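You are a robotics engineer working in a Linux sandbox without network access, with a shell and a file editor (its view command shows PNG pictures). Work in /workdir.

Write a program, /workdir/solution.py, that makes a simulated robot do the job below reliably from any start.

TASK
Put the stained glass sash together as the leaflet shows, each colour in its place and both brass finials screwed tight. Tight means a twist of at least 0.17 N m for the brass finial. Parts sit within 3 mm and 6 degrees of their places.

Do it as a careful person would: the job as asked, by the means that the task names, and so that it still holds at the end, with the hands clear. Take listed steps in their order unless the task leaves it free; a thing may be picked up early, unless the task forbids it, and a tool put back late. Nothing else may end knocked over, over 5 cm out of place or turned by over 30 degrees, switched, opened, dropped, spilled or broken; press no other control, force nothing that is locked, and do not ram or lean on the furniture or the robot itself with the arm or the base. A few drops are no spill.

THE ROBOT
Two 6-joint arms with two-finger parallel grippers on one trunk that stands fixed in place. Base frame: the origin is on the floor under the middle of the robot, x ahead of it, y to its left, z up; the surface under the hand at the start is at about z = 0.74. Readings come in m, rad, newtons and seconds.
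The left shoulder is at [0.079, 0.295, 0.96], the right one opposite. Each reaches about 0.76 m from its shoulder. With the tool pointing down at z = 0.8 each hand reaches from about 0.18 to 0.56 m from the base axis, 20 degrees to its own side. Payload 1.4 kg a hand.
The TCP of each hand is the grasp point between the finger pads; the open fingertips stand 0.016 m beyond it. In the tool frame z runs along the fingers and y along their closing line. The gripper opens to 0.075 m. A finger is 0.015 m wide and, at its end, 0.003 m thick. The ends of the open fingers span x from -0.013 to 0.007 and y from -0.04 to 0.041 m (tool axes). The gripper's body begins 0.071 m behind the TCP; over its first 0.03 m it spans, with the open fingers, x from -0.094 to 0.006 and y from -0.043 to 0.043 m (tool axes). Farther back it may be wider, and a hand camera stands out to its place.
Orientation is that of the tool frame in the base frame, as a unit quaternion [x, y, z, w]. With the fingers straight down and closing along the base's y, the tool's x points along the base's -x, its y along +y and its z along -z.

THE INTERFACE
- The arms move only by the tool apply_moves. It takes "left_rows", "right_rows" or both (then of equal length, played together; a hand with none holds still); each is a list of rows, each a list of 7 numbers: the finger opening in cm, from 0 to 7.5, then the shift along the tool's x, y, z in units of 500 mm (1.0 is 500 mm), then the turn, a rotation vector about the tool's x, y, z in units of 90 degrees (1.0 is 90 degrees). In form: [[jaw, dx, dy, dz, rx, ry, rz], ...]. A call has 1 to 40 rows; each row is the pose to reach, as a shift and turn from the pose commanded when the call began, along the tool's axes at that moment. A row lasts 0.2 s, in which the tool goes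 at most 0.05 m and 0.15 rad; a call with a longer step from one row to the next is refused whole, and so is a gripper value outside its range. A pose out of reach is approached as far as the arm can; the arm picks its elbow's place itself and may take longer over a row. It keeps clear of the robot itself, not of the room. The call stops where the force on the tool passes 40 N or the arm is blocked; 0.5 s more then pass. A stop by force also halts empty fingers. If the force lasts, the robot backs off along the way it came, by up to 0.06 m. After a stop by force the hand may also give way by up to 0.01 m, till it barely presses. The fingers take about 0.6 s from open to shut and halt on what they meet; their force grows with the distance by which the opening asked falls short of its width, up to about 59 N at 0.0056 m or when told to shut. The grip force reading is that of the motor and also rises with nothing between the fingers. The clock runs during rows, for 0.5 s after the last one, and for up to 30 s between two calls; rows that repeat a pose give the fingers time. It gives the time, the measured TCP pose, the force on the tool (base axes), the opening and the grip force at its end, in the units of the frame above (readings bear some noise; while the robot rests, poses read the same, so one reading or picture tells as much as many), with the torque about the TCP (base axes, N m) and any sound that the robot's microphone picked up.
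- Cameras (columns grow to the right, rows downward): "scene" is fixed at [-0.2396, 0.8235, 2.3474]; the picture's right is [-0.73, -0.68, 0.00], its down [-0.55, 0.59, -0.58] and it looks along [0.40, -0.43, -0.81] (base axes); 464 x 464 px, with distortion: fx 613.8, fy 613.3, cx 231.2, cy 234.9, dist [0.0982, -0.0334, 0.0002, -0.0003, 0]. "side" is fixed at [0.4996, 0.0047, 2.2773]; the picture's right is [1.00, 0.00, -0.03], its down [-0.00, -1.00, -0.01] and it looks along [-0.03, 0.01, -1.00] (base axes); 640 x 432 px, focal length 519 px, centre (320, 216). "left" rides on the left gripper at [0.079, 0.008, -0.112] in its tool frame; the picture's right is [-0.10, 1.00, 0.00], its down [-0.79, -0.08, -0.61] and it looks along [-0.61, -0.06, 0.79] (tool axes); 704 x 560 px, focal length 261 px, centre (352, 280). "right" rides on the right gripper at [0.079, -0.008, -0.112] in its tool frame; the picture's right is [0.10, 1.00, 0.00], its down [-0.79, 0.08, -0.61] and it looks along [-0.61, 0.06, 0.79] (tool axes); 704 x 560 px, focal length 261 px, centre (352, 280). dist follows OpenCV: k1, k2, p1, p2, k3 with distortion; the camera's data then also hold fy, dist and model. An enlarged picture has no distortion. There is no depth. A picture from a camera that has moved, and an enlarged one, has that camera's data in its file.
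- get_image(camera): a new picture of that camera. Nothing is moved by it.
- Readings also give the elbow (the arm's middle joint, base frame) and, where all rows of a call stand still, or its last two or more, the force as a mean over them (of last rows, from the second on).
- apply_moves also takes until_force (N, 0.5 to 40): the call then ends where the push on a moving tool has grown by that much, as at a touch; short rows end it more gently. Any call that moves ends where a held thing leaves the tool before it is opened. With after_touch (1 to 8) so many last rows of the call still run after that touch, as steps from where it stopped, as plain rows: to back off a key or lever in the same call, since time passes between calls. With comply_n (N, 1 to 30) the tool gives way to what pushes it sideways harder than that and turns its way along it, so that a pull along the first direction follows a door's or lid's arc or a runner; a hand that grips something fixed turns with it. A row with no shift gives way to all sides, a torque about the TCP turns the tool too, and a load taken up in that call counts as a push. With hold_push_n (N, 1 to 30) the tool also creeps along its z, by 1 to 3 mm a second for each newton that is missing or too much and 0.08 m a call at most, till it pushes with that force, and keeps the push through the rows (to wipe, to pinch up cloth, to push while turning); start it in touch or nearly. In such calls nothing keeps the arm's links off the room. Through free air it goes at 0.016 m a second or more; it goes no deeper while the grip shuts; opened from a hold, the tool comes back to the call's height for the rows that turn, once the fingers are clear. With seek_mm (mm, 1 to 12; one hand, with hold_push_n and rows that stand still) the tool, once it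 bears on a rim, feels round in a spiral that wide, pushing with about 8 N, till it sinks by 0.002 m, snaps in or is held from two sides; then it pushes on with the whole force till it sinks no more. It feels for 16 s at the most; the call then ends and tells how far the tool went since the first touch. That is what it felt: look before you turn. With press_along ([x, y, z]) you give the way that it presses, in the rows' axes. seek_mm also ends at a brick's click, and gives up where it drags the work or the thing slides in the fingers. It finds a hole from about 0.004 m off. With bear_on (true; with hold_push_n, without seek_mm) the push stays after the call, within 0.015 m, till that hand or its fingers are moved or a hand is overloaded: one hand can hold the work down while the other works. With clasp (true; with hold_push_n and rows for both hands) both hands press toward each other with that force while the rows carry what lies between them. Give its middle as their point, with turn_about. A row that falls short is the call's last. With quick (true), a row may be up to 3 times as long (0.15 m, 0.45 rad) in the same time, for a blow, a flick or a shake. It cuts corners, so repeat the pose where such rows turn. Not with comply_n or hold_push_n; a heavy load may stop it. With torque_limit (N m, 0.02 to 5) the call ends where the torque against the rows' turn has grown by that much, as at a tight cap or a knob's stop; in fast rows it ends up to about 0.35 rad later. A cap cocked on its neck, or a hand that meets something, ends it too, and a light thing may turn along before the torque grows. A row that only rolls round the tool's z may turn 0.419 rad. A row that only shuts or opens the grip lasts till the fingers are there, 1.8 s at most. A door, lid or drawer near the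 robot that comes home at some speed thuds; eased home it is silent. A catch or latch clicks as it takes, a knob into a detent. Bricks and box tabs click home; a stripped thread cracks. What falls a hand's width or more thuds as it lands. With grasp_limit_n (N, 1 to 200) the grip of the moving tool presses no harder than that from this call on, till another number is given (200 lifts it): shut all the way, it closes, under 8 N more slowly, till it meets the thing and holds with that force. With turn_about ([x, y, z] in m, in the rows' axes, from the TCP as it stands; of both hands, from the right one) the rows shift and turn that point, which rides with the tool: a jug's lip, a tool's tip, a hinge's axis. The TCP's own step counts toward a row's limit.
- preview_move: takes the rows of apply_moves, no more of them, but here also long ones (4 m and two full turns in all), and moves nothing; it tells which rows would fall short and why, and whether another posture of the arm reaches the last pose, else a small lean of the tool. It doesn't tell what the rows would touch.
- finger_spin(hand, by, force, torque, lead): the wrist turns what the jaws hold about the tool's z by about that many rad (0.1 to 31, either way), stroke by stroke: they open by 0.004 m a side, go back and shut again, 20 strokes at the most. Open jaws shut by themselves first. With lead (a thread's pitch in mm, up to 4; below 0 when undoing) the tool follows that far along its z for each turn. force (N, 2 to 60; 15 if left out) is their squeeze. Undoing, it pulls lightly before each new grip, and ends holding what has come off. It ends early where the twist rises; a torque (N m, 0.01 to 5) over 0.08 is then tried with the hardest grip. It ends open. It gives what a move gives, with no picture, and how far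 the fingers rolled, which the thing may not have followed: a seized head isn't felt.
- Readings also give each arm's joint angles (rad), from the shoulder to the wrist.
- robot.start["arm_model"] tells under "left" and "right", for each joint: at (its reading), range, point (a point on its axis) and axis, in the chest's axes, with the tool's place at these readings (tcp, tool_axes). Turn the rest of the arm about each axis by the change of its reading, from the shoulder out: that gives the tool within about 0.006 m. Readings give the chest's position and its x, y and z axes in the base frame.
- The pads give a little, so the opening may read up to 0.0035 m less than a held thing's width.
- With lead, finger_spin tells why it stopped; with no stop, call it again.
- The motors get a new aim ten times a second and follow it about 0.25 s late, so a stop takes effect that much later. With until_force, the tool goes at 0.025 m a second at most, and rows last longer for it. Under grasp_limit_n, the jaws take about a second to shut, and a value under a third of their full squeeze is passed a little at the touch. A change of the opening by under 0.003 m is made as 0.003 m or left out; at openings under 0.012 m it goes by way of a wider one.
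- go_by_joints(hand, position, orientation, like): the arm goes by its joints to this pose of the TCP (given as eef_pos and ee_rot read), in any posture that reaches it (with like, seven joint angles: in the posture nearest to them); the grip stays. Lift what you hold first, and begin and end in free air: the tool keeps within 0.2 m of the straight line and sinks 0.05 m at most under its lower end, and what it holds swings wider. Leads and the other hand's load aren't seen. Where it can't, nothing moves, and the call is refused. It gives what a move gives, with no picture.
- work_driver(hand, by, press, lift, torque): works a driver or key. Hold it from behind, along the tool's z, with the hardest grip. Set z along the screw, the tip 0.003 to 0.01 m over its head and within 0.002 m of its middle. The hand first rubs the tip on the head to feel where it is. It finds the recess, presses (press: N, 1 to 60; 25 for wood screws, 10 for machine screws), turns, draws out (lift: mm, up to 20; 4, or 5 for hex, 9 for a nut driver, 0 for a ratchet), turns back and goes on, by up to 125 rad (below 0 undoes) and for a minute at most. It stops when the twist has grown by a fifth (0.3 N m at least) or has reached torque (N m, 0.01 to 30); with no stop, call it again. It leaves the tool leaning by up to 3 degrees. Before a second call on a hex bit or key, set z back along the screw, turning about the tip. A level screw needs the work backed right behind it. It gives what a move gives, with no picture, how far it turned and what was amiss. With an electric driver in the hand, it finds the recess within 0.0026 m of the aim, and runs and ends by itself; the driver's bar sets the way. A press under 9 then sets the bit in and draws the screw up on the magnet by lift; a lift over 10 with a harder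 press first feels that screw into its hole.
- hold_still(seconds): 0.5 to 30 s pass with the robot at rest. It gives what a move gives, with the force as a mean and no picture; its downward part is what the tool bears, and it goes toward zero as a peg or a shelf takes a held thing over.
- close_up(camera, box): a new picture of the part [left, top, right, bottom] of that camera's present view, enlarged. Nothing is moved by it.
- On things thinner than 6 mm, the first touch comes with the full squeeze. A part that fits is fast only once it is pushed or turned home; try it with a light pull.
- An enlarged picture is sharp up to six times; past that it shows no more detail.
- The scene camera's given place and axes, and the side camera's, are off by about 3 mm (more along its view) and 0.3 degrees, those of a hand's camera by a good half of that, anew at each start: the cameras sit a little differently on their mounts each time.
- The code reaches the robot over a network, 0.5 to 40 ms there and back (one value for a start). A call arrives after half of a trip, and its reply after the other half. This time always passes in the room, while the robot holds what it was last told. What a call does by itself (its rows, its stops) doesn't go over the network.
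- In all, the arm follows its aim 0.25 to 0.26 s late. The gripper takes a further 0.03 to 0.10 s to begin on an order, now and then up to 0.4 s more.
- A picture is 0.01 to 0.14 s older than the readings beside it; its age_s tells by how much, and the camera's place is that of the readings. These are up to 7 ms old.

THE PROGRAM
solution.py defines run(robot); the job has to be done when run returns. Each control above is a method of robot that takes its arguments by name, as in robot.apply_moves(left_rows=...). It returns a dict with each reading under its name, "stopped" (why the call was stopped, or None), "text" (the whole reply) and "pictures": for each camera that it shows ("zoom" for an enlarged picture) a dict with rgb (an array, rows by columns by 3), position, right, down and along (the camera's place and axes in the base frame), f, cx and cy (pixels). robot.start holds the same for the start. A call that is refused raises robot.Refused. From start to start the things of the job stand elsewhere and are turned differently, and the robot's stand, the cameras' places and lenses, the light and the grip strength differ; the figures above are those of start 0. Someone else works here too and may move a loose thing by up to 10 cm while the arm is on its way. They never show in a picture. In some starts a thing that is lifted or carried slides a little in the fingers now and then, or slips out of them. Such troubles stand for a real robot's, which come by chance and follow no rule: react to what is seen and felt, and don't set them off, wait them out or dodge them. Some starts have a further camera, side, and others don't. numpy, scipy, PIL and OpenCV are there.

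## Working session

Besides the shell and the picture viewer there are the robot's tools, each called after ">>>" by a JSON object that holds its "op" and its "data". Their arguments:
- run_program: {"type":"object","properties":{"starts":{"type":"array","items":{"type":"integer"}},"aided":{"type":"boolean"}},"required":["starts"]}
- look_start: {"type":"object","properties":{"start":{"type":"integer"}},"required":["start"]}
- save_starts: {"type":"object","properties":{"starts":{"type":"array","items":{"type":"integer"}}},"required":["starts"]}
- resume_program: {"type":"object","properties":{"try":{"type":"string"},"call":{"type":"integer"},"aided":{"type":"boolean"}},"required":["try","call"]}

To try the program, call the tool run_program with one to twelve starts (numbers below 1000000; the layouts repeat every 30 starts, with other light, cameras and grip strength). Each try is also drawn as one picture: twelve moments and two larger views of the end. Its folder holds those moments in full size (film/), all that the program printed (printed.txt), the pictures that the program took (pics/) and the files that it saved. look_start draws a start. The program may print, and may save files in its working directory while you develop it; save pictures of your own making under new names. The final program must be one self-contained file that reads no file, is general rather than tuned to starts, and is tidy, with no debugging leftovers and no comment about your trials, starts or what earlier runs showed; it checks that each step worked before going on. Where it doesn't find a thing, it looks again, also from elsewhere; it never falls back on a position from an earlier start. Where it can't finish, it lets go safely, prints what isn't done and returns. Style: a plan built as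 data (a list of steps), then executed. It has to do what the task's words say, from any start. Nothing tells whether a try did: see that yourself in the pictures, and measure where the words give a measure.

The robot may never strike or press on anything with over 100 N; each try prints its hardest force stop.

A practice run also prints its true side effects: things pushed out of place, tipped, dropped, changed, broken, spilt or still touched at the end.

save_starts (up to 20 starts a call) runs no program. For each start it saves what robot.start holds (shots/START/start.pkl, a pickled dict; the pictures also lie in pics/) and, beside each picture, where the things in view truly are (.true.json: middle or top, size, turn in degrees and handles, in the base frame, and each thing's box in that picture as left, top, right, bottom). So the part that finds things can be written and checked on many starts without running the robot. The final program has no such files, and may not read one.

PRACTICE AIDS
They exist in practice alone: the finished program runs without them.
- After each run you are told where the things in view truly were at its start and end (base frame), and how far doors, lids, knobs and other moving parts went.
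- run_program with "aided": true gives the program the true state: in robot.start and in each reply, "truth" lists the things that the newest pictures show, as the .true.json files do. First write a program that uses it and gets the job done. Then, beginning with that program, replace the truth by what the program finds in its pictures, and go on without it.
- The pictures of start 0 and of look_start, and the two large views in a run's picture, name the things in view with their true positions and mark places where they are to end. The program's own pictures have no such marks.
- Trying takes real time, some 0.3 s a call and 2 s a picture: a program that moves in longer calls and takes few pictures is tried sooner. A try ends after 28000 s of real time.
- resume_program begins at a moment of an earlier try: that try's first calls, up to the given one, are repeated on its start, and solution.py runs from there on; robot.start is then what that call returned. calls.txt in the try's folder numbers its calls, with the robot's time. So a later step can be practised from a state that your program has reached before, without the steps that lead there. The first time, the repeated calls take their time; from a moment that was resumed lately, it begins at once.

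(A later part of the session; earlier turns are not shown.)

```bash
cd /workdir; cat src/f_search.py src/g_grasps.py src/h_hands.py
```

```text
# ---------------------------------------------------------------------------------------------------------------------
# Searching. Pixels are sorted by their hue, as log(red / green) and log(blue / green) less those of the table; a group of
# parts is then tried at many poses against the pixels that no known body explains.

HUES = np.array([[TABLE, 0, 0], [TABLE, 0.08, -0.07], [PAPER, 0.22, -0.14], [PAPER, 0.34, -0.27], [WOOD, 0.52, -0.46],
                 [WOOD, 0.66, -0.62], [BRASS, 0.18, -0.4], [BRASS, 0.22, -0.6], [BRASS, 0.38, -0.66], [BRASS, 0.5, -0.98],
                 [YELLOW, 0.53, -1.35], [RED, 1.35, -0.2], [GREEN, -0.6, -0.65], [BLUE, -0.15, 0.45]])
FINIAL_LYING = shift([-9 * MM, 0, 12.3 * MM]) @ turn(Y, np.pi / 2)
RESTS = {"finial": [FINIAL_LYING, np.eye(4)],
         "cross bar": [np.eye(4), shift([0, 7 * MM, 10 * MM]) @ turn(X, np.pi / 2)],
         "head rail": [np.eye(4), shift([0, 10 * MM, 15 * MM]) @ turn(X, np.pi / 2)],
         "upright": [shift([-85 * MM, 0, 10 * MM]) @ turn(Y, np.pi / 2), shift([0, 85 * MM, 12 * MM]) @ turn(X, np.pi / 2)],
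         **{colour + " pane": [shift([0, 32 * MM, 2 * MM]) @ turn(X, np.pi / 2)] for colour in GLASS}}
CONTENTS = {"rack": [("blue pane", shift([0, k * RACK_PITCH * MM, 6 * MM])) for k in (-1, 0, 1)],
            "block": [("upright", shift([0, s * 35 * MM, 6 * MM])) for s in (-1, 1)]}
SPOTS = grid(np.arange(0.1, 1.2, 0.01), np.arange(-1, 1, 0.01), [TABLE_Z]).reshape(110, 200, 3)


def rest_of(kind, T):
    """The way of lying or standing that is nearest to a pose."""
    rest = max(RESTS.get(kind, [np.eye(4)]), key=lambda rest: abs(rest[2, :3] @ T[2, :3]))
    return turn(X, np.pi * (rest[2, :3] @ T[2, :3] < 0)) @ rest


def at_rest(kind, T):
    """The pose in which a body comes to rest on the table when it is let go at T."""
    rest = rest_of(kind, T)
    T = T @ inverse(rest)
    yaw = np.arctan2(T[1, 0] - T[0, 1], T[0, 0] + T[1, 1])
    T = shift([*T[:2, 3], 0]) @ turn(Z, yaw % np.pi if kind == "frame" else yaw) @ rest
    return shift((TABLE_Z - apply(T, SHAPES[kind].box)[:, 2].min()) * Z) @ T


def log_colours(view):
    logs = np.log(cv2.blur(view.rgb, (3, 3)) + np.float32(8))
    return logs - logs[..., [1]] * [1, 0, 1]


def at_points(view, image, points, outside):
    """What an image of a view holds at points of the room."""
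    pixels, depths = view.project(points)
    column, row = np.moveaxis(np.clip(np.rint(pixels), 0, view.size - 1).astype(int), -1, 0)
    return np.where(view.shows(pixels, depths), image[row, column], outside)


def table_colour(view):
    points = grid(np.arange(0.3, 0.6, 0.01), np.arange(-0.5, 0.5, 0.01), [TABLE_Z])
    colours = np.column_stack([at_points(view, channel, points, np.nan) for channel in np.moveaxis(log_colours(view), -1, 0)])
    colours = colours[~np.isnan(colours[:, 0])]
    return np.median(colours[np.argsort(colours[:, 0] - colours[:, 2])[:len(colours) // 2]], axis=0)


def materials_in(view):
    """The material of each pixel. What is grey and dark may be the robot, and so may hide anything."""
    colours = log_colours(view) - view.camera.table_colour
    labels = HUES[cdist(colours[..., ::2].reshape(-1, 2), HUES[:, 1:]).argmin(axis=1), 0].astype(np.uint8).reshape(colours.shape[:2])
    return np.where((labels == PAPER) & (colours[..., 1] < 0.15), np.uint8(UNKNOWN), labels)


def silhouette(view, parts):
    """The pixels that some solids, each with its pose, cover."""
    covered = np.zeros(view.size[::-1], np.uint8)
    for solids, T in parts:
        for hull in solids.hulls:
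            pixels, depths = view.project(apply(T, hull.points))
            if depths.min() > 0.03:
                cv2.fillConvexPoly(covered, cv2.convexHull(np.rint(pixels).astype(np.int32)), 1)
    return covered


def unexplained(view, labels, scene):
    """The materials of the pixels, with those of the known parts blanked out; glass before a wooden part stays."""
    poses, size = scene.poses(scene.all("leaflet")), 2 * int(view.f / 130) + 1
    for wooden, kept in ((True, [TABLE, *GLASS.values()]), (False, [TABLE])):
        covered = silhouette(view, [(body.shape.rough, T) for body, T in poses.items() if (body.shape.material == WOOD) == wooden])
        labels = np.where((cv2.dilate(covered, np.ones((size, size))) > 0) & ~np.isin(labels, kept), np.uint8(UNKNOWN), labels)
    return labels


def leaning(kind, T, eye):
    """Poses that look from the eye much like the flat pose T, but with one side or both lying on something low."""
    shape, flat = SHAPES[kind], T @ inverse(rest_of(kind, T))
    middle, sizes = apply(T, [shape.centre])[0], np.ptp(apply(rest_of(kind, T), shape.box), axis=0)
    tilts = [(turn(flat[:3, axis], side * np.arcsin(rise / sizes[1 - axis])), rise / 2)
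             for axis in (0, 1) for side in (-1, 1) for rise in (0.01, 0.024) if sizes[1 - axis] > 0.05]
    return [shift(middle + (eye - middle) * rise / (eye - middle)[2]) @ tilt @ shift(-middle) @ T for tilt, rise in [*tilts, (np.eye(4), 0.02)]]


def largest_patch(marks):
    """The spots of SPOTS that make up the largest solid patch of the marked ones."""
    _, pieces, sizes, _ = cv2.connectedComponentsWithStats(cv2.morphologyEx(np.uint8(marks), cv2.MORPH_OPEN, np.ones((4, 4))))
    return SPOTS[pieces == 1 + np.argmax([*sizes[1:, -1], 0])]


class Template:
    """Points in a body at rest and in those it carries, which should show their materials, and points round it, which shouldn't."""

    def __init__(self, group, rest):
        self.group, self.rest, self.material = group, rest, group[0].shape.material
        parts = [(body.shape, rest @ inverse(group[0].pose()) @ body.pose()) for body in group]
        self.inner = [(shape.material, apply(T, shape.inner)) for shape, T in parts]
        self.corners = np.vstack([apply(T, shape.box) for shape, T in parts])
        foot = bounding_box(self.corners[:8])[[0, 2, 6, 4]] * [1, 1, 0]
        self.radius = np.linalg.norm(np.ptp(foot, axis=0)) / 2
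        foot += np.sign(foot - foot.mean(axis=0)) * 0.014
        self.ring = np.vstack([along(a, b, self.radius / 3) for a, b in zip(foot, np.roll(foot, 1, axis=0))])

    def scores(self, view, maps, spots, yaws):
        """How well the pixels bear out each pose, by spot and yaw; 1 at best."""
        def mean(material, points):
            turned = apply(turn(Z, yaws), points)
            return np.vstack([at_points(view, maps[material], some[:, None, None] + turned, 0).mean(axis=-1)
                              for some in np.array_split(spots, 1 + len(spots) * turned.size // 1000000)])

        inside = np.mean([mean(material, points) for material, points in self.inner], axis=0)
        return (inside - 0.7 * mean(PAPER, self.ring)) * np.minimum(1, mean(TABLE, self.ring) / 0.4)

    def search(self, scene, view, labels):
        """The best few poses on the table, each with its score."""
        labels = unexplained(view, labels, scene)
        maps = {TABLE: labels == TABLE, PAPER: np.isin(labels, (self.material, PAPER))}
        for material, _ in self.inner:
            matching = np.isin(labels, [BRASS, *GLASS.values()] if material in GLASS.values() else material)
            maps[material] = cv2.GaussianBlur(np.where(matching, 1, -1.0 * np.isin(labels, (TABLE, PAPER))), (0, 0), 1)
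        step, size = max(self.radius / 14, 4 * MM), int(view.f * self.radius) | 1
        spots, yaws = grid(np.arange(0.15, 0.95, step), np.arange(-0.8, 0.8, step), [TABLE_Z]), np.arange(0, 2 * np.pi, step / self.radius)
        near = np.min([cv2.dilate(np.uint8(maps[material] > 0.3), np.ones((size, size))) for material in (self.material, TABLE)], axis=0)
        spots = spots[(at_points(view, near, spots + 0.01 * Z, 0) > 0) & (scene.inside_table(spots) > self.radius ** 2 * 2)]
        scores = self.scores(view, maps, spots, yaws) if len(spots) else np.zeros(1)
        found = []
        while len(found) < 4 and scores.max() > 0.1:
            k, j = np.unravel_index(scores.argmax(), scores.shape)
            fine_spots, fine_yaws = spots[k] + step / 3 * grid(range(-3, 4), range(-3, 4), [0]), yaws[j] + np.linspace(-1, 1, 7) * step / self.radius
            fine = self.scores(view, maps, fine_spots, fine_yaws)
            best = np.unravel_index(fine.argmax(), fine.shape)
            found.append((fine[best], shift(fine_spots[best[0]]) @ turn(Z, fine_yaws[best[1]])))
            scores[np.linalg.norm(spots - spots[k], axis=1) < max(0.025, self.radius / 4)] = 0
        return found

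    def refined(self, scene, view, labels, T):
        """For a small part in a close view, the pose near T whose silhouette covers most of what isn't table."""
        labels = unexplained(view, labels, scene)
        evidence = np.select([labels == self.material, labels == TABLE], [1, -1], 0.1).astype(np.float32)
        shape, best = self.group[0].shape, (0, T)
        for P in T @ turn(Z, np.arange(0, 360, 10) * DEG):
            drawn = silhouette(view, [(shape, P @ self.rest)])
            x, y, w, h = cv2.boundingRect(drawn)
            if drawn.any():
                _, score, _, (left, top) = cv2.minMaxLoc(cv2.matchTemplate(evidence, np.float32(drawn[y:y + h, x:x + w]), cv2.TM_CCORR))
                rays = view.rays(view.project(P[None, :3, 3])[0] + [[0, 0], [left - x, top - y]])
                way = np.diff(rays / rays[:, 2:] * (TABLE_Z - view.camera.pose()[2, 3]), axis=0)[0]
                if score > best[0] and np.linalg.norm(way) < 0.03:
                    best = score, shift(way) @ P
        return best[1]


def glass_of(view, labels, T):
    """The kind of the pane that stands at T."""
    seen = at_points(view, labels, apply(T, grid(np.linspace(-0.03, 0.03, 15), [0], np.linspace(0.04, 0.06, 6))), UNKNOWN)
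    return max(GLASS, key=lambda colour: np.sum(seen == GLASS[colour])) + " pane"


# ---------------------------------------------------------------------------------------------------------------------
# Grasps: poses of the tool in a part's axes. A rough grasp isn't square to the part; it serves only to fetch it nearer.

Grasps = namedtuple("Grasps", "poses points widths openings costs rough")
FINGERTIP, PADS = np.array([1.5, 0, 16]) * MM, np.zeros(3)
MASSES = {"frame": 0.38, "rail": 0.11, "upright": 0.04, "finial": 0.07, "bar": 0.01, "pane": 0.05, "block": 0.11}


def grasp_family(width, points, tilts, yaws=(0, 180), leans=(0,), best_tilt=0, by=FINGERTIP, cost=0.0, rough_opening=None,
                 axes=np.eye(4)):
    """Grasps that bring the tool's point 'by' to one of the points (mm); a tilt turns the fingers away from the camera."""
    angles = grid(yaws, tilts, leans)
    point, (yaw, tilt, lean) = np.repeat(points, len(angles), axis=0), np.tile(angles.T, len(points))
    poses = shift(point * MM) @ turn(Z, yaw * DEG) @ turn(X, lean * DEG) @ turn(Y, np.pi - tilt * DEG) @ shift(-by)
    each = np.ones(len(poses))
    return Grasps(inverse(axes) @ poses, apply(inverse(axes), point * MM), width * MM * each, min((rough_opening or width + 16) * MM, OPEN) * each,
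                  cost + ((tilt - best_tilt) / 45) ** 2 + (lean / 12) ** 2, each * bool(rough_opening) > 0)


def joined(*families):
    return Grasps(*map(np.concatenate, zip(*families)))


def chosen(grasps, which):
    return Grasps(*(field[which] for field in grasps))


def askew(angle):
    return angle, -angle, 180 + angle, 180 - angle


def make_grasps():
    stiles, shaft, tilts = grid((-134.5, 134.5), [0], (70, 105, 140)), grid([0], [0], (75, 95, 115, 135)), np.arange(-30, 51, 5)
    slots, lying = (-RACK_PITCH, 0, RACK_PITCH), dict(by=FINGERTIP / 2, axes=FINIAL_LYING)
    upright, lying_upright = (joined(grasp_family(24, shaft, angles, best_tilt=best, by=by),
                                     grasp_family(20, shaft, angles, (90, 270), best_tilt=best, by=by, cost=0.1))
                              for angles, best, by in ((np.arange(-55, 56, 10), 25, PADS), (np.arange(60, 131, 10), 80, 0.75 * FINGERTIP)))
    by_the_ends = [grasp_family(65.7, [[0, -8, 7], [0, -8.5, 10]], (-50, -36, 36, 44, 50, 52, 54, 55, 68), (90, 270), cost=5, rough_opening=75,
                                axes=turn(Z, yaw)) for yaw in (0, np.pi)]
    pane = grasp_family(4, grid(np.arange(-24, 25, 3), [0], [54]), np.arange(-15, 41, 5), best_tilt=10)
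    by_the_edges = [grasp_family(64, grid((-28, 0, 28), [0], [0.8 + 6.5 * abs(np.sin(tilt * DEG))]), [tilt], axes=RESTS["red pane"][0])
                    for tilt in tilts]
    return {
        "upright": upright, "lying upright": lying_upright,
        "cross bar": joined(grasp_family(20, grid(np.arange(-18, 19, 6), [0], [7.5]), tilts, best_tilt=10),
                            grasp_family(20, [[0, 0, 7.5]], tilts[2::2], leans=(-17, -9, 9, 17), cost=1, rough_opening=33),
                            grasp_family(20, [[0, 0, 7.5]], tilts[6::2], askew(20), (-9, 0, 9), cost=2, rough_opening=46),
                            grasp_family(20, [[0, 0, 7]], tilts[6::2], askew(40), cost=4, rough_opening=66),
                            grasp_family(20, grid((-26, 26), [0], [9]), (-35, -25, 35, 45, 50, 53), cost=2, rough_opening=36),
                            grasp_family(14, [[0, 0, 8]], tilts, rough_opening=30, axes=RESTS["cross bar"][1]), *by_the_ends),
        "block": grasp_family(60, grid([0], (-30, 0, 30), [10]), np.arange(-20, 41, 10), (90, 270)),
        "head rail": grasp_family(30, grid(np.arange(-90, 91, 15), [0], [6]), np.arange(-20, 41, 10)),
        "finial": joined(grasp_family(24, [[0, 0, 4]], [0], np.arange(0, 360, 30)),
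                         grasp_family(24, [[0, 0, 9]], (-20, 20, 30, 40), np.arange(0, 360, 30), by=FINGERTIP / 2),
                         grasp_family(24, [[-1.5, 0, 15]], tilts, **lying),
                         grasp_family(24, [[-1.5, 0, 15]], tilts, askew(15), cost=1, rough_opening=44, **lying),
                         grasp_family(24, [[-1.5, 0, 15]], tilts, askew(30), cost=2, rough_opening=46, **lying),
                         grasp_family(32, [[7, 0, 15]], tilts, (90, 270) + askew(75), cost=3, rough_opening=52, **lying)),
        "frame": joined(grasp_family(40, grid(np.arange(-30, 31, 15), [0], [13]), np.arange(-10, 31, 10)),
                        grasp_family(27, stiles, np.arange(-10, 71, 10), (90, 270), best_tilt=30, by=PADS, cost=0.5),
                        grasp_family(24, stiles, np.arange(0, 71, 10), best_tilt=30, by=PADS, cost=3)),
        "rack": grasp_family(19.8, grid((-20, 0, 20), slots, [11]), np.arange(-20, 31, 10), leans=(-8, -4, 0, 4, 8)),
        "hooked pane": grasp_family(16, grid([0], slots, [56]), (0, 10), leans=(-30, -22, -14, 14, 22, 30), rough_opening=34),
        "pane's corner": grasp_family(4, grid((-22, 22), [0], [48]), (-60, -52, -45, -38, -30, 30, 38, 45, 52, 60)),
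        "lying pane": joined(*by_the_edges), **{name + " pane": pane for name in GLASS}}


GRASPS = make_grasps()
FINIAL_GRASP = GRASPS["finial"].poses[0]


def posture_costs(q):
    """Grows near the ends of the joints; infinite for postures out of reach."""
    tight = np.maximum(0, [0.75 - q[..., 2], 4 * (q[..., 3] - 1.42), np.abs(q[..., 5]) - 1.75])
    return np.nan_to_num(2 * tight.sum(axis=0), nan=np.inf, posinf=np.inf)


# ---------------------------------------------------------------------------------------------------------------------
# Looking and moving about.

REST = np.array([-0.6, -0.1, 1.3, 1.45, np.pi / 2, 0])
TRAVEL_PACE = 0.042


class Lost(Trouble):
    def __init__(self, body):
        super().__init__(f"the {body} isn't where it was")
        self.body = body


def corners(*bodies):
    return np.vstack([apply(body.pose(), body.shape.box) for body in bodies])


def share_in_sight(eye, points, balls, standing):
    """The share of the points that neither the balls nor the standing bodies hide from the eye."""
    hits = [body.shape.rough.hits(apply(inverse(T), [eye])[0], (points - eye) @ T[:3, :3]) for body, T in standing.items()]
    return np.mean(np.min([ball_hits(eye, points - eye, balls), *hits], axis=0) > 1)


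def unsettle(body, mm):
    """Allows that a body has shifted by about so many mm: between the fingers, with its holder, or on the table."""
    if isinstance(body.carrier, Arm):
        body.loosen(doubt([mm, 0.1 * mm, mm], [0.2 * mm, 1.2 * mm, 0.2 * mm]), inverse(body.relative()))
    elif body.carrier:
        body.loosen(doubt([0.3, 0.2, 0.1], 0.2) * max(1, mm))
        unsettle(body.carrier, mm)
    else:
        body.loosen(table_doubt(body.pose(), mm, min(mm * 0.05 / body.shape.radius, 30)))


class Hands:
    def __init__(self, robot):
        self.robot, self.scene = robot, Scene(robot)
        self.arms = self.scene.arms

    def picture(self, camera, points=None, border=0.02):
        """A view from a camera, enlarged to the points and a border round them."""
        whole = camera.whole
        corner, size = np.zeros(2), whole.size
        if points is not None:
            pixels, depths = whole.project(points)
            reach = border * whole.f / max(depths.min(), 0.05)
            low, high = np.clip([pixels.min(axis=0) - reach, pixels.max(axis=0) + reach], 0, whole.size)
            size = whole.size * np.clip(np.max((high - low) / whole.size), 1 / 6, 1)
            corner = np.clip((low + high - size) / 2, 0, whole.size - size)
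        if size[0] > 0.8 * whole.size[0] and camera.carrier:
            reply, name = self.robot.get_image(camera=camera.kind), camera.kind
        else:
            reply, name = self.robot.close_up(camera=camera.kind, box=np.r_[corner, corner + size].astype(int).tolist()), "zoom"
        return View(reply["pictures"][name], camera)

    def locate(self, bodies, arms, spots=None, leeway=0.7, needed=1.0):
        """Looks at bodies, or at spots of them, and corrects the model. They are expected to have shifted by a leeway (mm);
        failing that, farther, or the cameras aren't quite where they seem, or what is held has slid down in the fingers.
        The first body has to be seen; the others may lie out of sight."""
        scene, first = self.scene, bodies[0]
        views = [self.picture(arm.camera, spot) for arm in arms for spot in spots or [corners(*bodies)]]
        slips = np.arange(6 * MM, min(0.045, 0.6 * first.shape.radius), 6 * MM) if isinstance(first.carrier, Arm) else []
        before, tried = scene.save(), []
        for mm, astray, slip in [(leeway, [], 0), (4, [], 0), (leeway, arms, 0), (11, [], 0), *[(4, [], slip) for slip in slips]]:
            if slip:
                first.local = shift(slip * unit(first.carrier.pose()[2, :3] * [-1, 0, -1])) @ first.local
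            for body in bodies:
                unsettle(body, mm)
            for arm in astray:
                arm.mistrust()
            supports = fit(scene, views, scene.bodies)
            shares = [certainty(supports, body) if body in supports or body is first else 2.1 for body in bodies]
            merit = np.mean(shares) + 2 * np.mean(list(supports.values()) or [0]) - 0.1 * min(len(tried), 3) - 0.2 * bool(astray)
            tried.append((merit - 9 * (min(shares) < needed), shares, scene.save()))
            scene.restore(before)
            if min(shares) > 2 and np.median(list(supports.values())) > SEEN_WELL:
                break
        _, shares, after = max(tried, key=lambda result: result[0])
        if min(shares) < needed:
            raise Lost(bodies[np.argmin(shares)])
        scene.restore(after)

    def travel(self, arm, goal, alone=False):
        """Goes to a posture through free air; the other arm makes way if it has to."""
        other = arm.other
        if np.isnan(goal).any():
            raise Trouble(f"the {arm} can't reach that far")
        if np.abs(goal - arm.q).max() < 0.02:
            return
        if arm.astray:
            arm.resume()
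        way = np.linspace(arm.q, goal, 8)[1:]
        if not alone and arm_gaps(arm, way, other.balls()).min() < ARMS_APART + 0.045 and not self.scene.held(other):
            try:
                self.travel(other, REST, alone=True)
            except NoWay:
                self.travel(arm, REST, alone=True)
                self.travel(other, REST, alone=True)
        arm.follow(find_path(self.scene, arm, goal), TRAVEL_PACE)

    def withdraw(self, arm, way):
        """Backs an open hand off in a straight line till nothing is between its fingers."""
        tools = shift(np.arange(0.02, 0.15, 0.01)[:, None] * way) @ arm.pose()
        q = arm.solve(tools, margin=0.4)
        reached = ~np.isnan(q).any(axis=1)
        if reached.any():
            clear = hand_gaps(arm, q[reached], 0, self.scene.poses()) > 0.015
            arm.glide(tools[reached][clear.argmax() if clear.any() else -1])

    def watch(self, arm, points, busy=(), along=None, distances=(0.25, 0.3, 0.35, 0.42)):
        """Brings a hand's camera to where it sees the points, best along a line, clear of the other arm's busy postures."""
        scene, other, target = self.scene, arm.other, points.mean(axis=0)
        heading, dip, distance, roll, aside = grid(np.arange(0, 360, 15) * DEG, np.array([15, 30, 45, 60, 80]) * DEG, distances,
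                                                   (-0.9, -0.45, 0, 0.45, 0.9), (0, 15 * DEG)).T
        eyes = shift(target) @ turn(Z, heading) @ turn(Y, np.pi / 2 + dip) @ shift(-distance[:, None] * Z)
        q = arm.solve(eyes @ turn(Z, roll) @ turn(Y, aside) @ shift(-arm.camera.local[:3, 3]), margin=1.5)
        q = np.vstack([q[~np.isnan(q).any(axis=1)], arm.q])
        cameras = arm.links(q)[:, 6] @ arm.camera.local
        sights = apply(inverse(cameras), [target])[:, 0]
        costs = 3 * np.linalg.norm(sights, axis=1) + 0.15 * np.linalg.norm(q - arm.q, axis=1) + 0.2 * np.any(q != arm.q, axis=1)
        costs[(unit(sights) @ unit(np.array([0, -0.45, 1])) < 0.93) | (sights[:, 2] < 0.8 * min(distances) - 0.03)] = np.inf
        if along is not None:
            costs += 2 * (1 - (unit(target - cameras[:, :3, 3]) @ along) ** 2)
        hiding, standing, barred = other.balls(), scene.poses(), 0
        balls = np.vstack([hiding, *[other.balls(posture) for posture in busy if not np.isnan(posture).any()]])
        screens = {body: T for body, T in standing.items() if np.linalg.norm(body.centre() - target) > body.shape.radius}
        for k in np.argsort(costs)[:np.isfinite(costs).sum()]:
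            if (arm_gaps(arm, q[k][None], balls)[0] > ARMS_APART + 0.005 and share_in_sight(cameras[k, :3, 3], points, hiding, screens) > 0.7
                    and hand_gaps(arm, q[k][None], arm.width, standing)[0] > 0.02):
                with contextlib.suppress(NoWay):
                    self.travel(arm, q[k], alone=True)
                    return [arm]
                barred += 1
                if barred > 2:
                    break
        return []
```

```bash
cd /workdir; cat src/j_survey.py src/k_work.py
```

```text
# ---------------------------------------------------------------------------------------------------------------------
# Finding the things on the table.

THINGS = ["frame", "rack", "rack", "block", "head rail"] + 3 * ["cross bar"] + 2 * ["finial"]
LOOKOUTS = np.array([[0.1, -0.3, 1.7, 1.5, np.pi / 2, 0], [0.6, 0, 1.45, 1.5, np.pi / 2, 0], [-0.1, 0.45, 1, 1.5, np.pi / 2, -0.5],
                     [-0.75, 0.3, 1.1, 1.5, np.pi / 2, -0.9], [0.9, 0.4, 1.05, 1.5, np.pi / 2, -0.5],
                     [-0.3, 0.5, 0.95, 1.5, np.pi / 2, 0.6], [0.3, 0.5, 0.95, 1.5, np.pi / 2, 0.4],
                     [-0.35, 0.05, 1.35, 1.5, np.pi / 2, -0.2]])
LIKELY, PROVEN = 0.35, 0.38


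class Surveyor(Hands):
    def __init__(self, robot):
        super().__init__(robot)
        self.groups, self.missing, self.marks, self.random = [], [], [], np.random.default_rng(0)
        for kind in THINGS:
            base = Body(self.scene.filter, kind, None, np.eye(4), doubt(0, 0))
            self.groups.append([base] + [Body(self.scene.filter, name, base, local, doubt([1, 0.4, 0.2], [1.2, 0.4, 1]))
                                         for name, local in CONTENTS.get(kind, [])])
        self.blank, self.lookouts = self.scene.save(), LOOKOUTS

    def lose(self, body):
        """Takes a body out of the scene, with all that it carries, to be searched for."""
        group = [body] + [other for other in self.scene.bodies if other.carrier is body]
        self.scene.bodies = [other for other in self.scene.bodies if other not in group]
        self.missing.append(group)

    def in_sight(self, view, points):
        """Whether most of these points lie in a view, with nothing known before them."""
        rays = points - view.camera.pose()[:3, 3]
        return np.mean(view.shows(*view.project(points)) & (self.scene.cast(view.camera, rays)[0] > 0.9)) > 0.75

    def overview(self, arm):
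        """A whole view from a hand's camera, fitted to the known bodies, and the materials of its pixels; None if it doesn't fit."""
        view, before = self.picture(arm.camera), self.scene.save()
        if arm.camera.table_colour is None:
            arm.camera.table_colour = table_colour(view)
        supports = fit(self.scene, [view], self.scene.bodies)
        if supports and np.median(list(supports.values())) < PROVEN:
            self.scene.restore(before)
            return view, None
        labels = materials_in(view)
        self.marks.append(at_points(view, labels, SPOTS, UNKNOWN))
        trusted = np.array(self.marks[min(2, len(self.marks) // 3):])
        self.scene.table = ConvexHull(largest_patch((trusted == TABLE).any(axis=0))[:, :2]).equations
        return view, labels

    def prove(self, template, view, T, fallen):
        """Looks closely at a likely pose, and adds the group to the scene, lying as fits best, if its edges are there."""
        def tried(guess, sigma):
            base.put(None, guess, sigma)
            for pane in group[1:] if kind == "rack" else []:
                pane.kind = glass_of(close, labels, pane.pose())
            scene.bodies += group
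            supports = fit(scene, [view, close], group, within=min(0.012, template.radius / 12))
            result = min(supports.get(base, 0), np.mean([supports.get(body, 0) for body in group])), scene.save()
            scene.restore(before)
            return result

        scene, group, base, kind, before = self.scene, template.group, template.group[0], template.group[0].kind, self.scene.save()
        if not self.in_sight(view, apply(T, np.vstack([points for _, points in template.inner]))):
            return False
        close = self.picture(view.camera, apply(T, template.corners))
        labels, rests = materials_in(close), RESTS[kind] if fallen and kind in RESTS else [template.rest]
        if template.radius < 0.05:
            guesses = [at_rest(kind, Template(group, rest).refined(scene, close, labels, T) @ rest) for rest in rests]
        else:
            guesses = [at_rest(kind, T @ turn(Z, yaw) @ template.rest) for yaw in (0, np.pi)[:1 + (kind == "upright")]]
        results = [tried(guess, table_doubt(guess, 60, 12)) for guess in guesses]
        if fallen and kind in RESTS and max(share for share, _ in results) < PROVEN + 0.1:
            results += [tried(T, doubt(8, 6)) for guess in guesses for T in leaning(kind, guess, view.camera.pose()[:3, 3])]
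        share, after = max(results, key=lambda result: result[0])
        if share > PROVEN:
            scene.restore(after)
        return share > PROVEN

    def look_for_missing(self, arm, fallen):
        """Searches a hand's view for what is missing; what has fallen may lie in any way."""
        view, labels = self.overview(arm)
        absent = set()
        for group in list(self.missing) if labels is not None else []:
            kind = group[0].kind
            for rest in RESTS.get(kind, [np.eye(4)])[:None if fallen else 1] if kind not in absent else []:
                template = Template(group, rest)
                found = template.search(self.scene, view, labels) if template.radius > 0.05 or self.scene.bodies else []
                if any(score > LIKELY and self.prove(template, view, T, fallen) for score, T in found):
                    self.missing.remove(group)
                    break
            else:
                absent.add(kind)

    def look_round(self, least, fallen):
        """Looks from one place after another till nothing is missing."""
        for number, (posture, arm) in enumerate(itertools.product(self.lookouts, self.arms)):
            if number >= least and not self.missing:
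                return
            self.travel(arm, posture)
            self.look_for_missing(arm, fallen)
        if self.missing:
            self.lookouts = LOOKOUTS + self.random.uniform(-1, 1, LOOKOUTS.shape) * [0.2, 0.05, 0.1, 0, 0.15, 0.5]
            raise Trouble("not found: " + ", ".join(group[0].kind for group in self.missing))

    def survey(self):
        """Finds the table, the things on it and the leaflet's stand, which hides a patch of the table."""
        self.scene.restore(self.blank)
        self.missing, self.marks, self.scene.table = list(self.groups), [], None
        self.look_round(8, False)
        marks = np.array(self.marks[2:])
        patch = largest_patch((marks == PAPER).any(axis=0) & (marks != TABLE).all(axis=0) & (self.scene.inside_table(SPOTS) > 0))
        if len(patch) > 50:
            hull = ConvexHull(patch[:, :2])
            front = np.argmin(np.ptp(patch[hull.simplices, 1], axis=1) * hull.equations[:, 0])
            yaw = np.arctan2(hull.equations[front, 0], -hull.equations[front, 1])
            T = shift(patch[hull.simplices[front, 0]]) @ turn(Z, yaw)
            x, y, _ = apply(inverse(T), patch).T
            self.scene.add("leaflet", None, T @ shift((x[y < 0.04].min() + x[y < 0.04].max()) / 2 * X), doubt(0, 0))


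# ---------------------------------------------------------------------------------------------------------------------
# Handling: taking a part, setting it down, setting it into a seat, and screwing a finial down.

PECKS = np.array([[0, 0], [0, 0], [0.7, 0], [-0.7, 0], [0, 0.6], [0, -0.6], [1.4, 0], [-1.4, 0]]) * MM
EMPTY, STROKE_OPENING = 1.2 * MM, 36 * MM
Stroke = namedtuple("Stroke", "grip pace torque")
RUNNING_STROKE, FIRM_STROKE, PITCH = Stroke(25, 0.04, 0.22), Stroke(45, 0.008, 0.24), 1 * MM


def is_tight(strokes):
    """Judges by the firm strokes, newest first, each as the height before it and whether it reached the torque. A tight finial
    is down and has stopped the hand twice, or has sunk no more while the firm fingers slid round it."""
    heights, stops = zip(*strokes) if strokes else ((), ())
    return (sum(stops[:2]) == 2 or len(heights) > 4 and heights[4] - heights[0] < 0.2 * MM) and heights[0] < 2.5 * MM


def squared(body, local, grasp):
    """The pose that a body takes in the hand when the fingers press it square and into their middle."""
    across = local[1, :3]
    if body.kind == "finial" and abs(across[2]) < 0.8:
        across = unit(across * [1, 1, 0])
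    else:
        across = np.sign(across) * (np.abs(across) == np.abs(across).max())
    point, axis = apply(local, [grasp.points])[0], np.cross(local[:3, :3] @ across, Y)
    return shift(point * [1, 0, 1]) @ turn(unit(axis), np.arcsin(np.linalg.norm(axis))) @ shift(-point) @ local


def backed_off(tool, length):
    return shift(length * way_out(tool)) @ tool


class Fitting:
    """A part on its way to a goal in a holder. Its seat is the middle of its underside there, in the holder's axes."""

    def __init__(self, step, arm, part, holder, goal):
        box = apply(goal, part.shape.box)
        self.step, self.arm, self.part, self.holder, self.goal = step, arm, part, holder, goal
        self.socket, self.length = shift([*box[:, :2].mean(axis=0), box[:, 2].min()]), np.ptp(box[:, 0]) / 2
        self.twist, self.lever = inverse(self.socket) @ goal, max(0.03, self.length)
        self.entry, self.inside = step.entry * MM, step.inside * MM

    def seat(self, height=0.0):
        return self.holder.pose() @ self.socket @ shift(height * Z)

    def tool(self, height, aside=(0, 0)):
        return self.seat(height) @ shift([*aside, 0]) @ self.twist @ inverse(self.part.relative())

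    def foot(self):
        return (self.part.relative() @ inverse(self.twist))[:3, 3]

    def height(self):
        return (inverse(self.seat()) @ self.part.pose() @ inverse(self.twist))[2, 3]

    def release(self):
        """The height down to which the hand can follow the part."""
        grasp, fall = self.twist @ inverse(self.part.relative()), self.step.fall * MM
        return fall and min(lowest_heights(self.step, grasp[None], self.arm.width + 3 * MM)[0], fall)

    def spots(self):
        """The places to look at closely, each as the corners of a box."""
        boxes = [span(0.02, x * MM) for x in (-STUD_X, STUD_X)] if self.step.kind == "head rail" else [span(2 * self.length)]
        return [apply(self.seat(self.entry), grid(xs, span(0.02), (-0.005, 0.02))) for xs in boxes]


class Worker(Surveyor):
    def __init__(self, robot):
        super().__init__(robot)
        self.frame = self.groups[0][0]
        self.planner, self.origins, self.whereabouts = Planner(self.scene, self.frame), {}, {}

    def settle(self, arm, target, point=FINGERTIP, within=0.7 * MM, yaw_weight=0.04):
        """Steers till a point of the tool is over its place."""
        for _ in range(4):
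            miss, twist = arm.miss(target, point), as_twist(target @ inverse(arm.pose()))[3:]
            if np.linalg.norm(miss * [1, 1, 0.25]) < within and np.linalg.norm(twist * [0.04, 0.04, yaw_weight]) < within:
                break
            arm.steer(target, point, yaw_weight)

    def take(self, way):
        """Closes a hand on a body, looking at it on the way."""
        arm, body, grasp = way.arm, way.body, way.grasp
        if min(hand_gaps(arm, arm.q[None], opening, self.scene.poses())[0] for opening in (0, grasp.openings)) < 8 * MM:
            self.travel(arm, REST)
        arm.jaw = arm.width = grasp.openings
        self.travel(arm, arm.solve(backed_off(body.pose() @ grasp.poses, 0.045), margin=0.7))
        for length in (0.016, 0):
            expected = inverse(arm.pose()) @ body.pose() @ grasp.poses
            self.locate([body], [arm], [apply(body.pose(), grasp.points + grid(*[span(min(0.12, 2 * body.shape.radius))] * 3))])
            surprise = as_twist(inverse(arm.pose() @ expected) @ body.pose() @ grasp.poses)
            if np.linalg.norm(surprise * np.repeat([1, 0.05], 3)) > 8 * MM + length / 2:
                raise Trouble(f"the {body} stands a little elsewhere")
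            arm.glide(backed_off(body.pose() @ grasp.poses, length))
        self.settle(arm, body.pose() @ grasp.poses, within=1.2 * MM)
        self.origins.setdefault(body, (body.carrier, body.relative()))
        if body.kind == "rack":
            arm.grip(grasp.widths - 2.5 * MM * (not grasp.rough), 12)
        else:
            arm.grip(0)
        if not -3 * MM < arm.width - grasp.widths < 3 * MM + 8 * MM * grasp.rough or arm.width < EMPTY:
            arm.grip(grasp.openings)
            raise Lost(body)
        self.whereabouts[body] = [(body.carrier, body.relative())]
        local = inverse(arm.pose()) @ body.pose()
        body.put(arm, local if slides(body, grasp) else squared(body, local, grasp), doubt(0.3, 0.3))
        unsettle(body, 4 if grasp.rough else 1.5)
        if not slides(body, grasp):
            arm.burden = [(5, LINKS[5] + apply(body.relative(), [body.shape.centre])[0], MASSES[body.kind.split()[-1]])]

    def extract(self, arm, body):
        """Lifts a held part straight up till it is free, or as far as the arm can."""
        lifts = shift(np.arange(0.01, 0.17, 0.005)[:, None] * Z)
        lifts = lifts[:1 + np.sum(~np.isnan(arm.solve(lifts[1:] @ arm.pose(), margin=0.3)).any(axis=1))]
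        free = gaps(apply(lifts @ body.pose(), body.shape.skin), 0, self.scene.poses([body])) > 8 * MM
        arm.trace((lifts @ arm.pose())[:np.r_[free, True].argmax() + 1], 0.008, learn=False)

    def let_go(self, arm, opening):
        arm.burden = []
        arm.follow([arm.q], 0.01, learn=False)
        arm.grip(opening)

    def set_down(self, arm, tool, opening):
        """Lowers what a hand holds onto the table, lets go, and looks where it has come to rest."""
        body, tool = self.scene.held(arm), shift(-1.5 * MM * Z) @ tool
        arm.glide(tool, 0.006, learn=False)
        arm.steer(tool, FINGERTIP, learn=False)
        T = at_rest(body.kind, body.pose())
        self.let_go(arm, opening)
        body.put(None, T, table_doubt(T, 2, 2))
        self.whereabouts.pop(body)
        self.withdraw(arm, way_out(arm.pose()))
        self.locate([body], [arm], leeway=1)

    def carry(self, way):
        """Takes a body and sets it down on the table."""
        arm, body, grasp = way.arm, way.body, way.grasp
        level = body.kind in LEVEL_LOADS
        path = self.planner.level_path(arm, body, grasp, self.scene.poses(), way.goal) if level else None
        if level and path is None:
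            raise Trouble(f"there is no free way for the {body}")
        if arm_gaps(arm, arm.solve(way.goal @ grasp.poses, margin=0)[None], arm.other.balls())[0] < ARMS_APART + 0.08:
            self.travel(arm.other, REST)
        self.take(way)
        tool = way.goal @ (grasp.poses if level or grasp.rough else inverse(body.relative()))
        if level:
            arm.glide(path[0] @ grasp.poses, 0.006, learn=False)
            arm.trace(path @ grasp.poses, 0.008, learn=False)
        else:
            self.extract(arm, body)
            self.travel(arm, arm.solve(shift(0.02 * Z) @ tool, margin=0.5))
            if not grasp.rough:
                self.locate([body], [arm])
                tool = way.goal @ inverse(body.relative())
        self.set_down(arm, tool, grasp.openings)

    def align(self, fitting, eyes, height):
        """Brings the part over its entry, by eye."""
        arm = fitting.arm
        for _ in range(3):
            self.settle(arm, fitting.tool(height), fitting.foot(), 0.6 * MM, fitting.lever)
            foreseen = fitting.tool(height)
            self.locate([fitting.part, fitting.holder], eyes, fitting.spots(), leeway=0.5)
            if np.linalg.norm(apply(inverse(foreseen) @ fitting.tool(height), [fitting.foot()]) - fitting.foot()) < 1.2 * MM:
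                break

    def enter(self, fitting, start, aside, pushes):
        """Lowers the part in short steps till it is inside; where it sticks, pushes and wiggles it. Tells whether it got in."""
        arm, foot, stalls = fitting.arm, fitting.foot(), 0
        self.settle(arm, fitting.tool(start, aside), foot, 0.4 * MM, fitting.lever)
        while fitting.height() > fitting.inside:
            before = fitting.height()
            caught = before < fitting.entry - 2 * MM
            if stalls < 2:
                arm.steer(fitting.tool(before - (3.5 + 2 * stalls) * MM, aside), foot, fitting.lever, learn=False)
            elif stalls < 4 and pushes or stalls < 6 and caught:
                arm.press(-min(3 * stalls - 2, 7) * Z + caught * (-1) ** stalls * min(stalls, 4) * fitting.seat()[:3, 0], foot)
            else:
                return False
            stalls = 0 if before - fitting.height() > (1 if stalls < 2 else 2.5) * MM else stalls + 1
        return True

    def lower(self, fitting):
        """Lowers the part as far as the hand can follow it. Tells whether it got deep enough to be let go."""
        arm, end = fitting.arm, fitting.release()
        for _ in range(6):
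            before = fitting.height()
            if before < end + 1.5 * MM:
                break
            arm.glide(fitting.tool(max(end, before - 0.04)), 0.007, learn=False)
            if before - fitting.height() < 1 * MM:
                arm.press(-6 * Z, fitting.foot())
                if before - fitting.height() < 2 * MM:
                    break
        return fitting.height() < max(end + 4 * MM, 0.7 * fitting.entry)

    def insert(self, fitting):
        """Brings a held part to its seat, watched by the other hand's camera, and lets it go in there."""
        arm, part, holder = fitting.arm, fitting.part, fitting.holder
        self.travel(arm, arm.solve(fitting.tool(fitting.entry + 0.022), margin=0.5))
        busy = arm.solve(np.array([fitting.tool(fitting.entry), fitting.tool(fitting.release())]), margin=0)
        eyes = [arm] + self.watch(arm.other, np.vstack(fitting.spots()), busy, arm.pose()[:3, 1])
        self.locate([part, holder], eyes, [corners(part, holder)])
        self.align(fitting, eyes, fitting.entry + (15 if fitting.step.fall or fitting.entry > 0.06 else 7) * MM)
        self.whereabouts[part].insert(0, (holder, fitting.goal))
        start = fitting.entry + 3 * MM
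        for attempt, aside in enumerate(PECKS):
            if self.enter(fitting, start, aside, attempt > 1) and self.lower(fitting):
                break
            start = min(fitting.entry, fitting.height() + 2 * MM) + 3 * MM
            arm.glide(fitting.tool(start + 2 * MM), 0.005, learn=False)
            self.locate([part, holder], eyes, fitting.spots(), leeway=1)
        else:
            raise Trouble(f"the {part} doesn't go in")
        self.let_go(arm, arm.width + 13 * MM)
        part.put(*self.whereabouts.pop(part)[0], doubt([0.5, 0.5, 3], 0.7))
        self.withdraw(arm, Z)
        self.locate([part], [arm] + self.watch(arm.other, corners(part), along=arm.pose()[:3, 1]), leeway=1.5)

    def transfer(self, way, step):
        """Takes a part and sets it into a holder."""
        self.take(way)
        self.extract(way.arm, way.body)
        self.insert(Fitting(step, way.arm, way.body, way.holder, way.goal))

    def twist(self, arm, tools, grip, pace, torque):
        """Grips a finial, turns it through these poses and lets go. Tells whether the torque was reached on the way."""
        self.settle(arm, tools[0], within=1 * MM)
        arm.grip(0, grip)
        if abs(arm.width - 24 * MM) > 3 * MM:
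            raise Trouble("the fingers didn't close on the finial")
        try:
            arm.trace(shift(-1 * MM * Z) @ tools[1:], pace, learn=False, torque_limit=torque)
        except Stopped:
            pass
        reason = arm.reply["stopped"] or ""
        arm.grip(STROKE_OPENING)
        return "torque grew" in reason

    def screw(self, step, finial):
        """Runs a finial down its stud in strokes; just over the head rail, goes on with slow, firm ones till it is tight."""
        arm, angles = max(((arm, stroke_angles(arm, self.frame.pose() @ seat_of(step))) for arm in self.arms), key=lambda pair: len(pair[1]))
        if len(angles) < 10:
            raise Trouble("no hand reaches the finial")
        fitting = Fitting(step, arm, finial, self.frame, seat_of(step, -THREAD * MM))
        turns = turn(Z, angles) @ FINIAL_GRASP
        arm.jaw = arm.width = STROKE_OPENING
        self.travel(arm, arm.solve(fitting.seat(0.035) @ turns[0], margin=0.5))
        eyes = [arm] + self.watch(arm.other, fitting.spots()[0], arm.solve(fitting.seat() @ turns[::6], margin=0), arm.pose()[:3, 0])
        self.locate([finial, self.frame], eyes, fitting.spots(), leeway=1.5)
        arm.glide(fitting.seat(fitting.height()) @ turns[0])
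        stopped, firm_strokes = False, []
        for _ in range(1200 // len(angles)):
            height = fitting.height()
            free_run = np.sum(angles[0] - angles < 2 * np.pi * (height - 0.5 * MM) / PITCH)
            firm = stopped or free_run < 10
            tools = fitting.seat(height) @ turns[:12 if firm else free_run]
            stopped = self.twist(arm, tools, *(FIRM_STROKE if firm else RUNNING_STROKE))
            firm_strokes = [(height, stopped), *firm_strokes] if firm else []
            if is_tight(firm_strokes):
                return self.withdraw(arm, Z)
            reached = np.argmax(np.trace(inverse(arm.pose()) @ tools, axis1=1, axis2=2))
            arm.trace(tools[reached::-1], 0.09, quick=True)
            finial.loosen(doubt([0, 0, 1], 0))
            self.locate([finial, self.frame], eyes, fitting.spots(), leeway=1)
        raise Trouble("the finial doesn't get tight")
```

```bash
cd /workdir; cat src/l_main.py
```

```text
# ---------------------------------------------------------------------------------------------------------------------
# The job: its tasks, what is done when one of them fails, and the plan.

Task = namedtuple("Task", "words action arguments")
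ATTEMPTS = 12


class Builder(Worker):
    def __init__(self, robot):
        super().__init__(robot)
        self.site, self.seated = np.eye(4), {}

    def open_steps(self):
        return [step for step in STEPS if step not in self.seated or self.seated[step].carrier is not self.frame]

    def prepare(self):
        """Brings the frame to where the hands reach its seats, and the parts to where they can be taken. Where a rough grasp
        leaves a thing isn't known beforehand, so the rest is then planned anew."""
        for _ in range(8):
            self.site, moves = self.planner.best_preparation(self.open_steps(), self.site)
            for move in moves:
                if move.holder:
                    self.transfer(move, SHELVING)
                else:
                    self.carry(move)
                if move.grasp.rough:
                    break
            else:
                return

    def fetch(self, step):
        """The way to take a step's part and set it in; where there is none, things are moved first."""
        for gap in LEAST_GAPS:
            standing, self.planner.least_gap = self.scene.poses(), gap
            parts = [part for other, part in self.planner.jobs(self.open_steps(), standing) if other.kind == step.kind]
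            way = next(filter(None, (self.planner.fitting(step, part, standing) for part in parts)), None)
            if way:
                return way
            self.prepare()
        raise Trouble(f"no hand can bring a {step.kind} to its seat")

    def sits(self, step):
        T = inverse(seat_of(step)) @ self.seated[step].relative()
        return np.linalg.norm(T[:2, 3]) < 2.5 * MM and T[2, 3] < 2.5 * MM and T[2, 2] > np.cos(5 * DEG)

    def install(self, step):
        """Sets a part into the frame and sees that it sits there. One that was left stuck is drawn out and set in again."""
        if step in self.open_steps():
            way = self.fetch(step)
            self.seated[step] = way.body
        else:
            part = self.seated[step]
            self.locate([part], self.watch_any(part), leeway=1.5)
            way = not self.sits(step) and self.planner.fitting(step, part, self.scene.poses())
        if way:
            self.transfer(way, step)
        if not self.sits(step):
            raise Trouble(f"the {step.kind} doesn't sit in its place")

    def tighten(self, step):
        self.screw(step, self.seated[step])

    def put_back(self, body):
        """Brings a rack or the block back to where it stood, in stages if need be."""
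        home = self.origins[body][1]
        x, y, yaw = grid(*[np.arange(-0.03, 0.031, 0.006)] * 2, (0, -0.2, 0.2)).T
        order = np.argsort(np.hypot(x, y) + 0.03 * np.abs(yaw))
        goals = (home @ shift(np.column_stack([x, y, 0 * x])) @ turn(Z, yaw))[order[np.hypot(x, y)[order] < 0.031]]
        for gap in LEAST_GAPS:
            away, standing, self.planner.least_gap = as_twist(inverse(home) @ body.pose()), self.scene.poses(), gap
            if np.linalg.norm(away[:3]) < 0.04 and abs(away[5]) < 24 * DEG:
                return
            way = self.planner.carrying(body, standing, goals) or self.planner.carrying(body, standing, between(home, body.pose(), 8)[:5])
            if way:
                self.carry(way)
        raise Trouble(f"the {body} isn't back in its place")

    def tidy(self):
        for body in self.scene.all("rack") + self.scene.all("block"):
            if body in self.origins:
                self.put_back(body)
        for arm in self.arms:
            self.travel(arm, REST)

    def watch_any(self, body):
        """Brings the cameras of the free hands to where they see a body."""
        return [eye for arm in self.arms if not self.scene.held(arm) for eye in self.watch(arm, corners(body))]

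    def put_away(self, arm, body):
        """Gets rid of what a hand holds: back into its holder, or onto the table."""
        holder, local = self.whereabouts[body][-1]
        if body.kind in LEVEL_LOADS:
            return self.set_down(arm, at_rest(body.kind, body.pose()) @ inverse(body.relative()), arm.width + 16 * MM)
        self.extract(arm, body)
        if holder:
            try:
                return self.insert(Fitting(SHELVING, arm, body, holder, local))
            except Lost:
                self.extract(arm, body)
        places = self.planner.free_places(body, rest_of(body.kind, local) if not holder else np.eye(4), [self.scene.poses()])
        tools = np.vstack([local[None][:not holder], places[:300]]) @ inverse(body.relative())
        q = arm.solve(shift([[[0, 0, 0]], [[0, 0, 0.02]]]) @ tools, margin=0.5)
        for k in np.flatnonzero(~np.isnan(q).any(axis=(0, 2))):
            if hand_gaps(arm, q[:, k], arm.width + 16 * MM, self.scene.poses([body]), 3 * MM).min() > 0:
                self.travel(arm, q[1, k])
                return self.set_down(arm, tools[k], arm.width + 16 * MM)
        raise Trouble(f"there is no place to put the {body}")

    def refind(self, body, places):
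        """Looks for a body in the places where it may be, and failing that all over the table."""
        for carrier, local in places:
            body.put(carrier, local, doubt(1, 1) if carrier else table_doubt(local, 1, 1))
            eyes = self.watch_any(body)
            try:
                if eyes:
                    return self.locate([body], eyes, leeway=1.5, needed=PROVEN / SEEN_WELL)
            except Lost:
                pass
        self.lose(body)

    def recover(self, trouble):
        """Empties and frees the hands, and finds again what has been moved or dropped."""
        lost = {}
        if isinstance(trouble, Lost) and not isinstance(trouble.body.carrier, Arm):
            lost = {body: [(body.carrier, body.relative())] for body in (trouble.body.carrier, trouble.body) if body}
        for arm in self.arms:
            body = self.scene.held(arm)
            if body:
                if body.kind != "rack":
                    arm.grip(0)
                if arm.width > EMPTY:
                    self.put_away(arm, body)
                    continue
                arm.burden, lost[body] = [], self.whereabouts.pop(body)
                body.put(*lost[body][-1], doubt(1, 1))
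            if hand_gaps(arm, arm.q[None], 0, self.scene.poses())[0] < 0.012:
                arm.grip(max(arm.jaw, arm.width + 10 * MM * (arm.jaw == 0)))
                self.withdraw(arm, way_out(arm.pose()))
        for body, places in lost.items():
            if body in self.scene.bodies:
                self.refind(body, places)
        self.look_round(0, True)

    def achieve(self, task):
        """Tries a task, and again after each failure has been dealt with. Tells whether it got done."""
        trouble = None
        for attempt in range(ATTEMPTS):
            try:
                if trouble:
                    self.recover(trouble)
                self.planner.variety = min(0.4 * attempt, 1.5)
                task.action(self, *task.arguments)
                return True
            except (Trouble, ValueError, IndexError) as failure:
                trouble = failure
                print(f"Couldn't {task.words} yet: {trouble}.")
        return False

    def give_up(self):
        """Lets go of what is still held and clears the hands, as far as that can be done safely."""
        self.missing = []
        self.achieve(Task("empty the hands", Builder.recover, [None]))
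        self.achieve(PLAN[-1])


PLAN = [
    Task("find the parts", Builder.survey, []),
    Task("bring the frame and the parts in reach", Builder.prepare, []),
    *[Task(f"set in the {step.kind} at {step.x} mm", Builder.install, [step]) for step in STEPS if step.kind != "finial"],
    *[Task(f"{words} the finial at {step.x} mm", action, [step]) for step in STEPS if step.kind == "finial"
      for words, action in (("put on", Builder.install), ("tighten", Builder.tighten))],
    Task("put the racks back and clear the hands", Builder.tidy, []),
]


def run(robot):
    builder = Builder(robot)
    for number, task in enumerate(PLAN):
        if not builder.achieve(task):
            builder.give_up()
            print("Not done:", "; ".join(task.words for task in PLAN[number:]))
            return
    print("The sash is put together and both finials are tight.")
```

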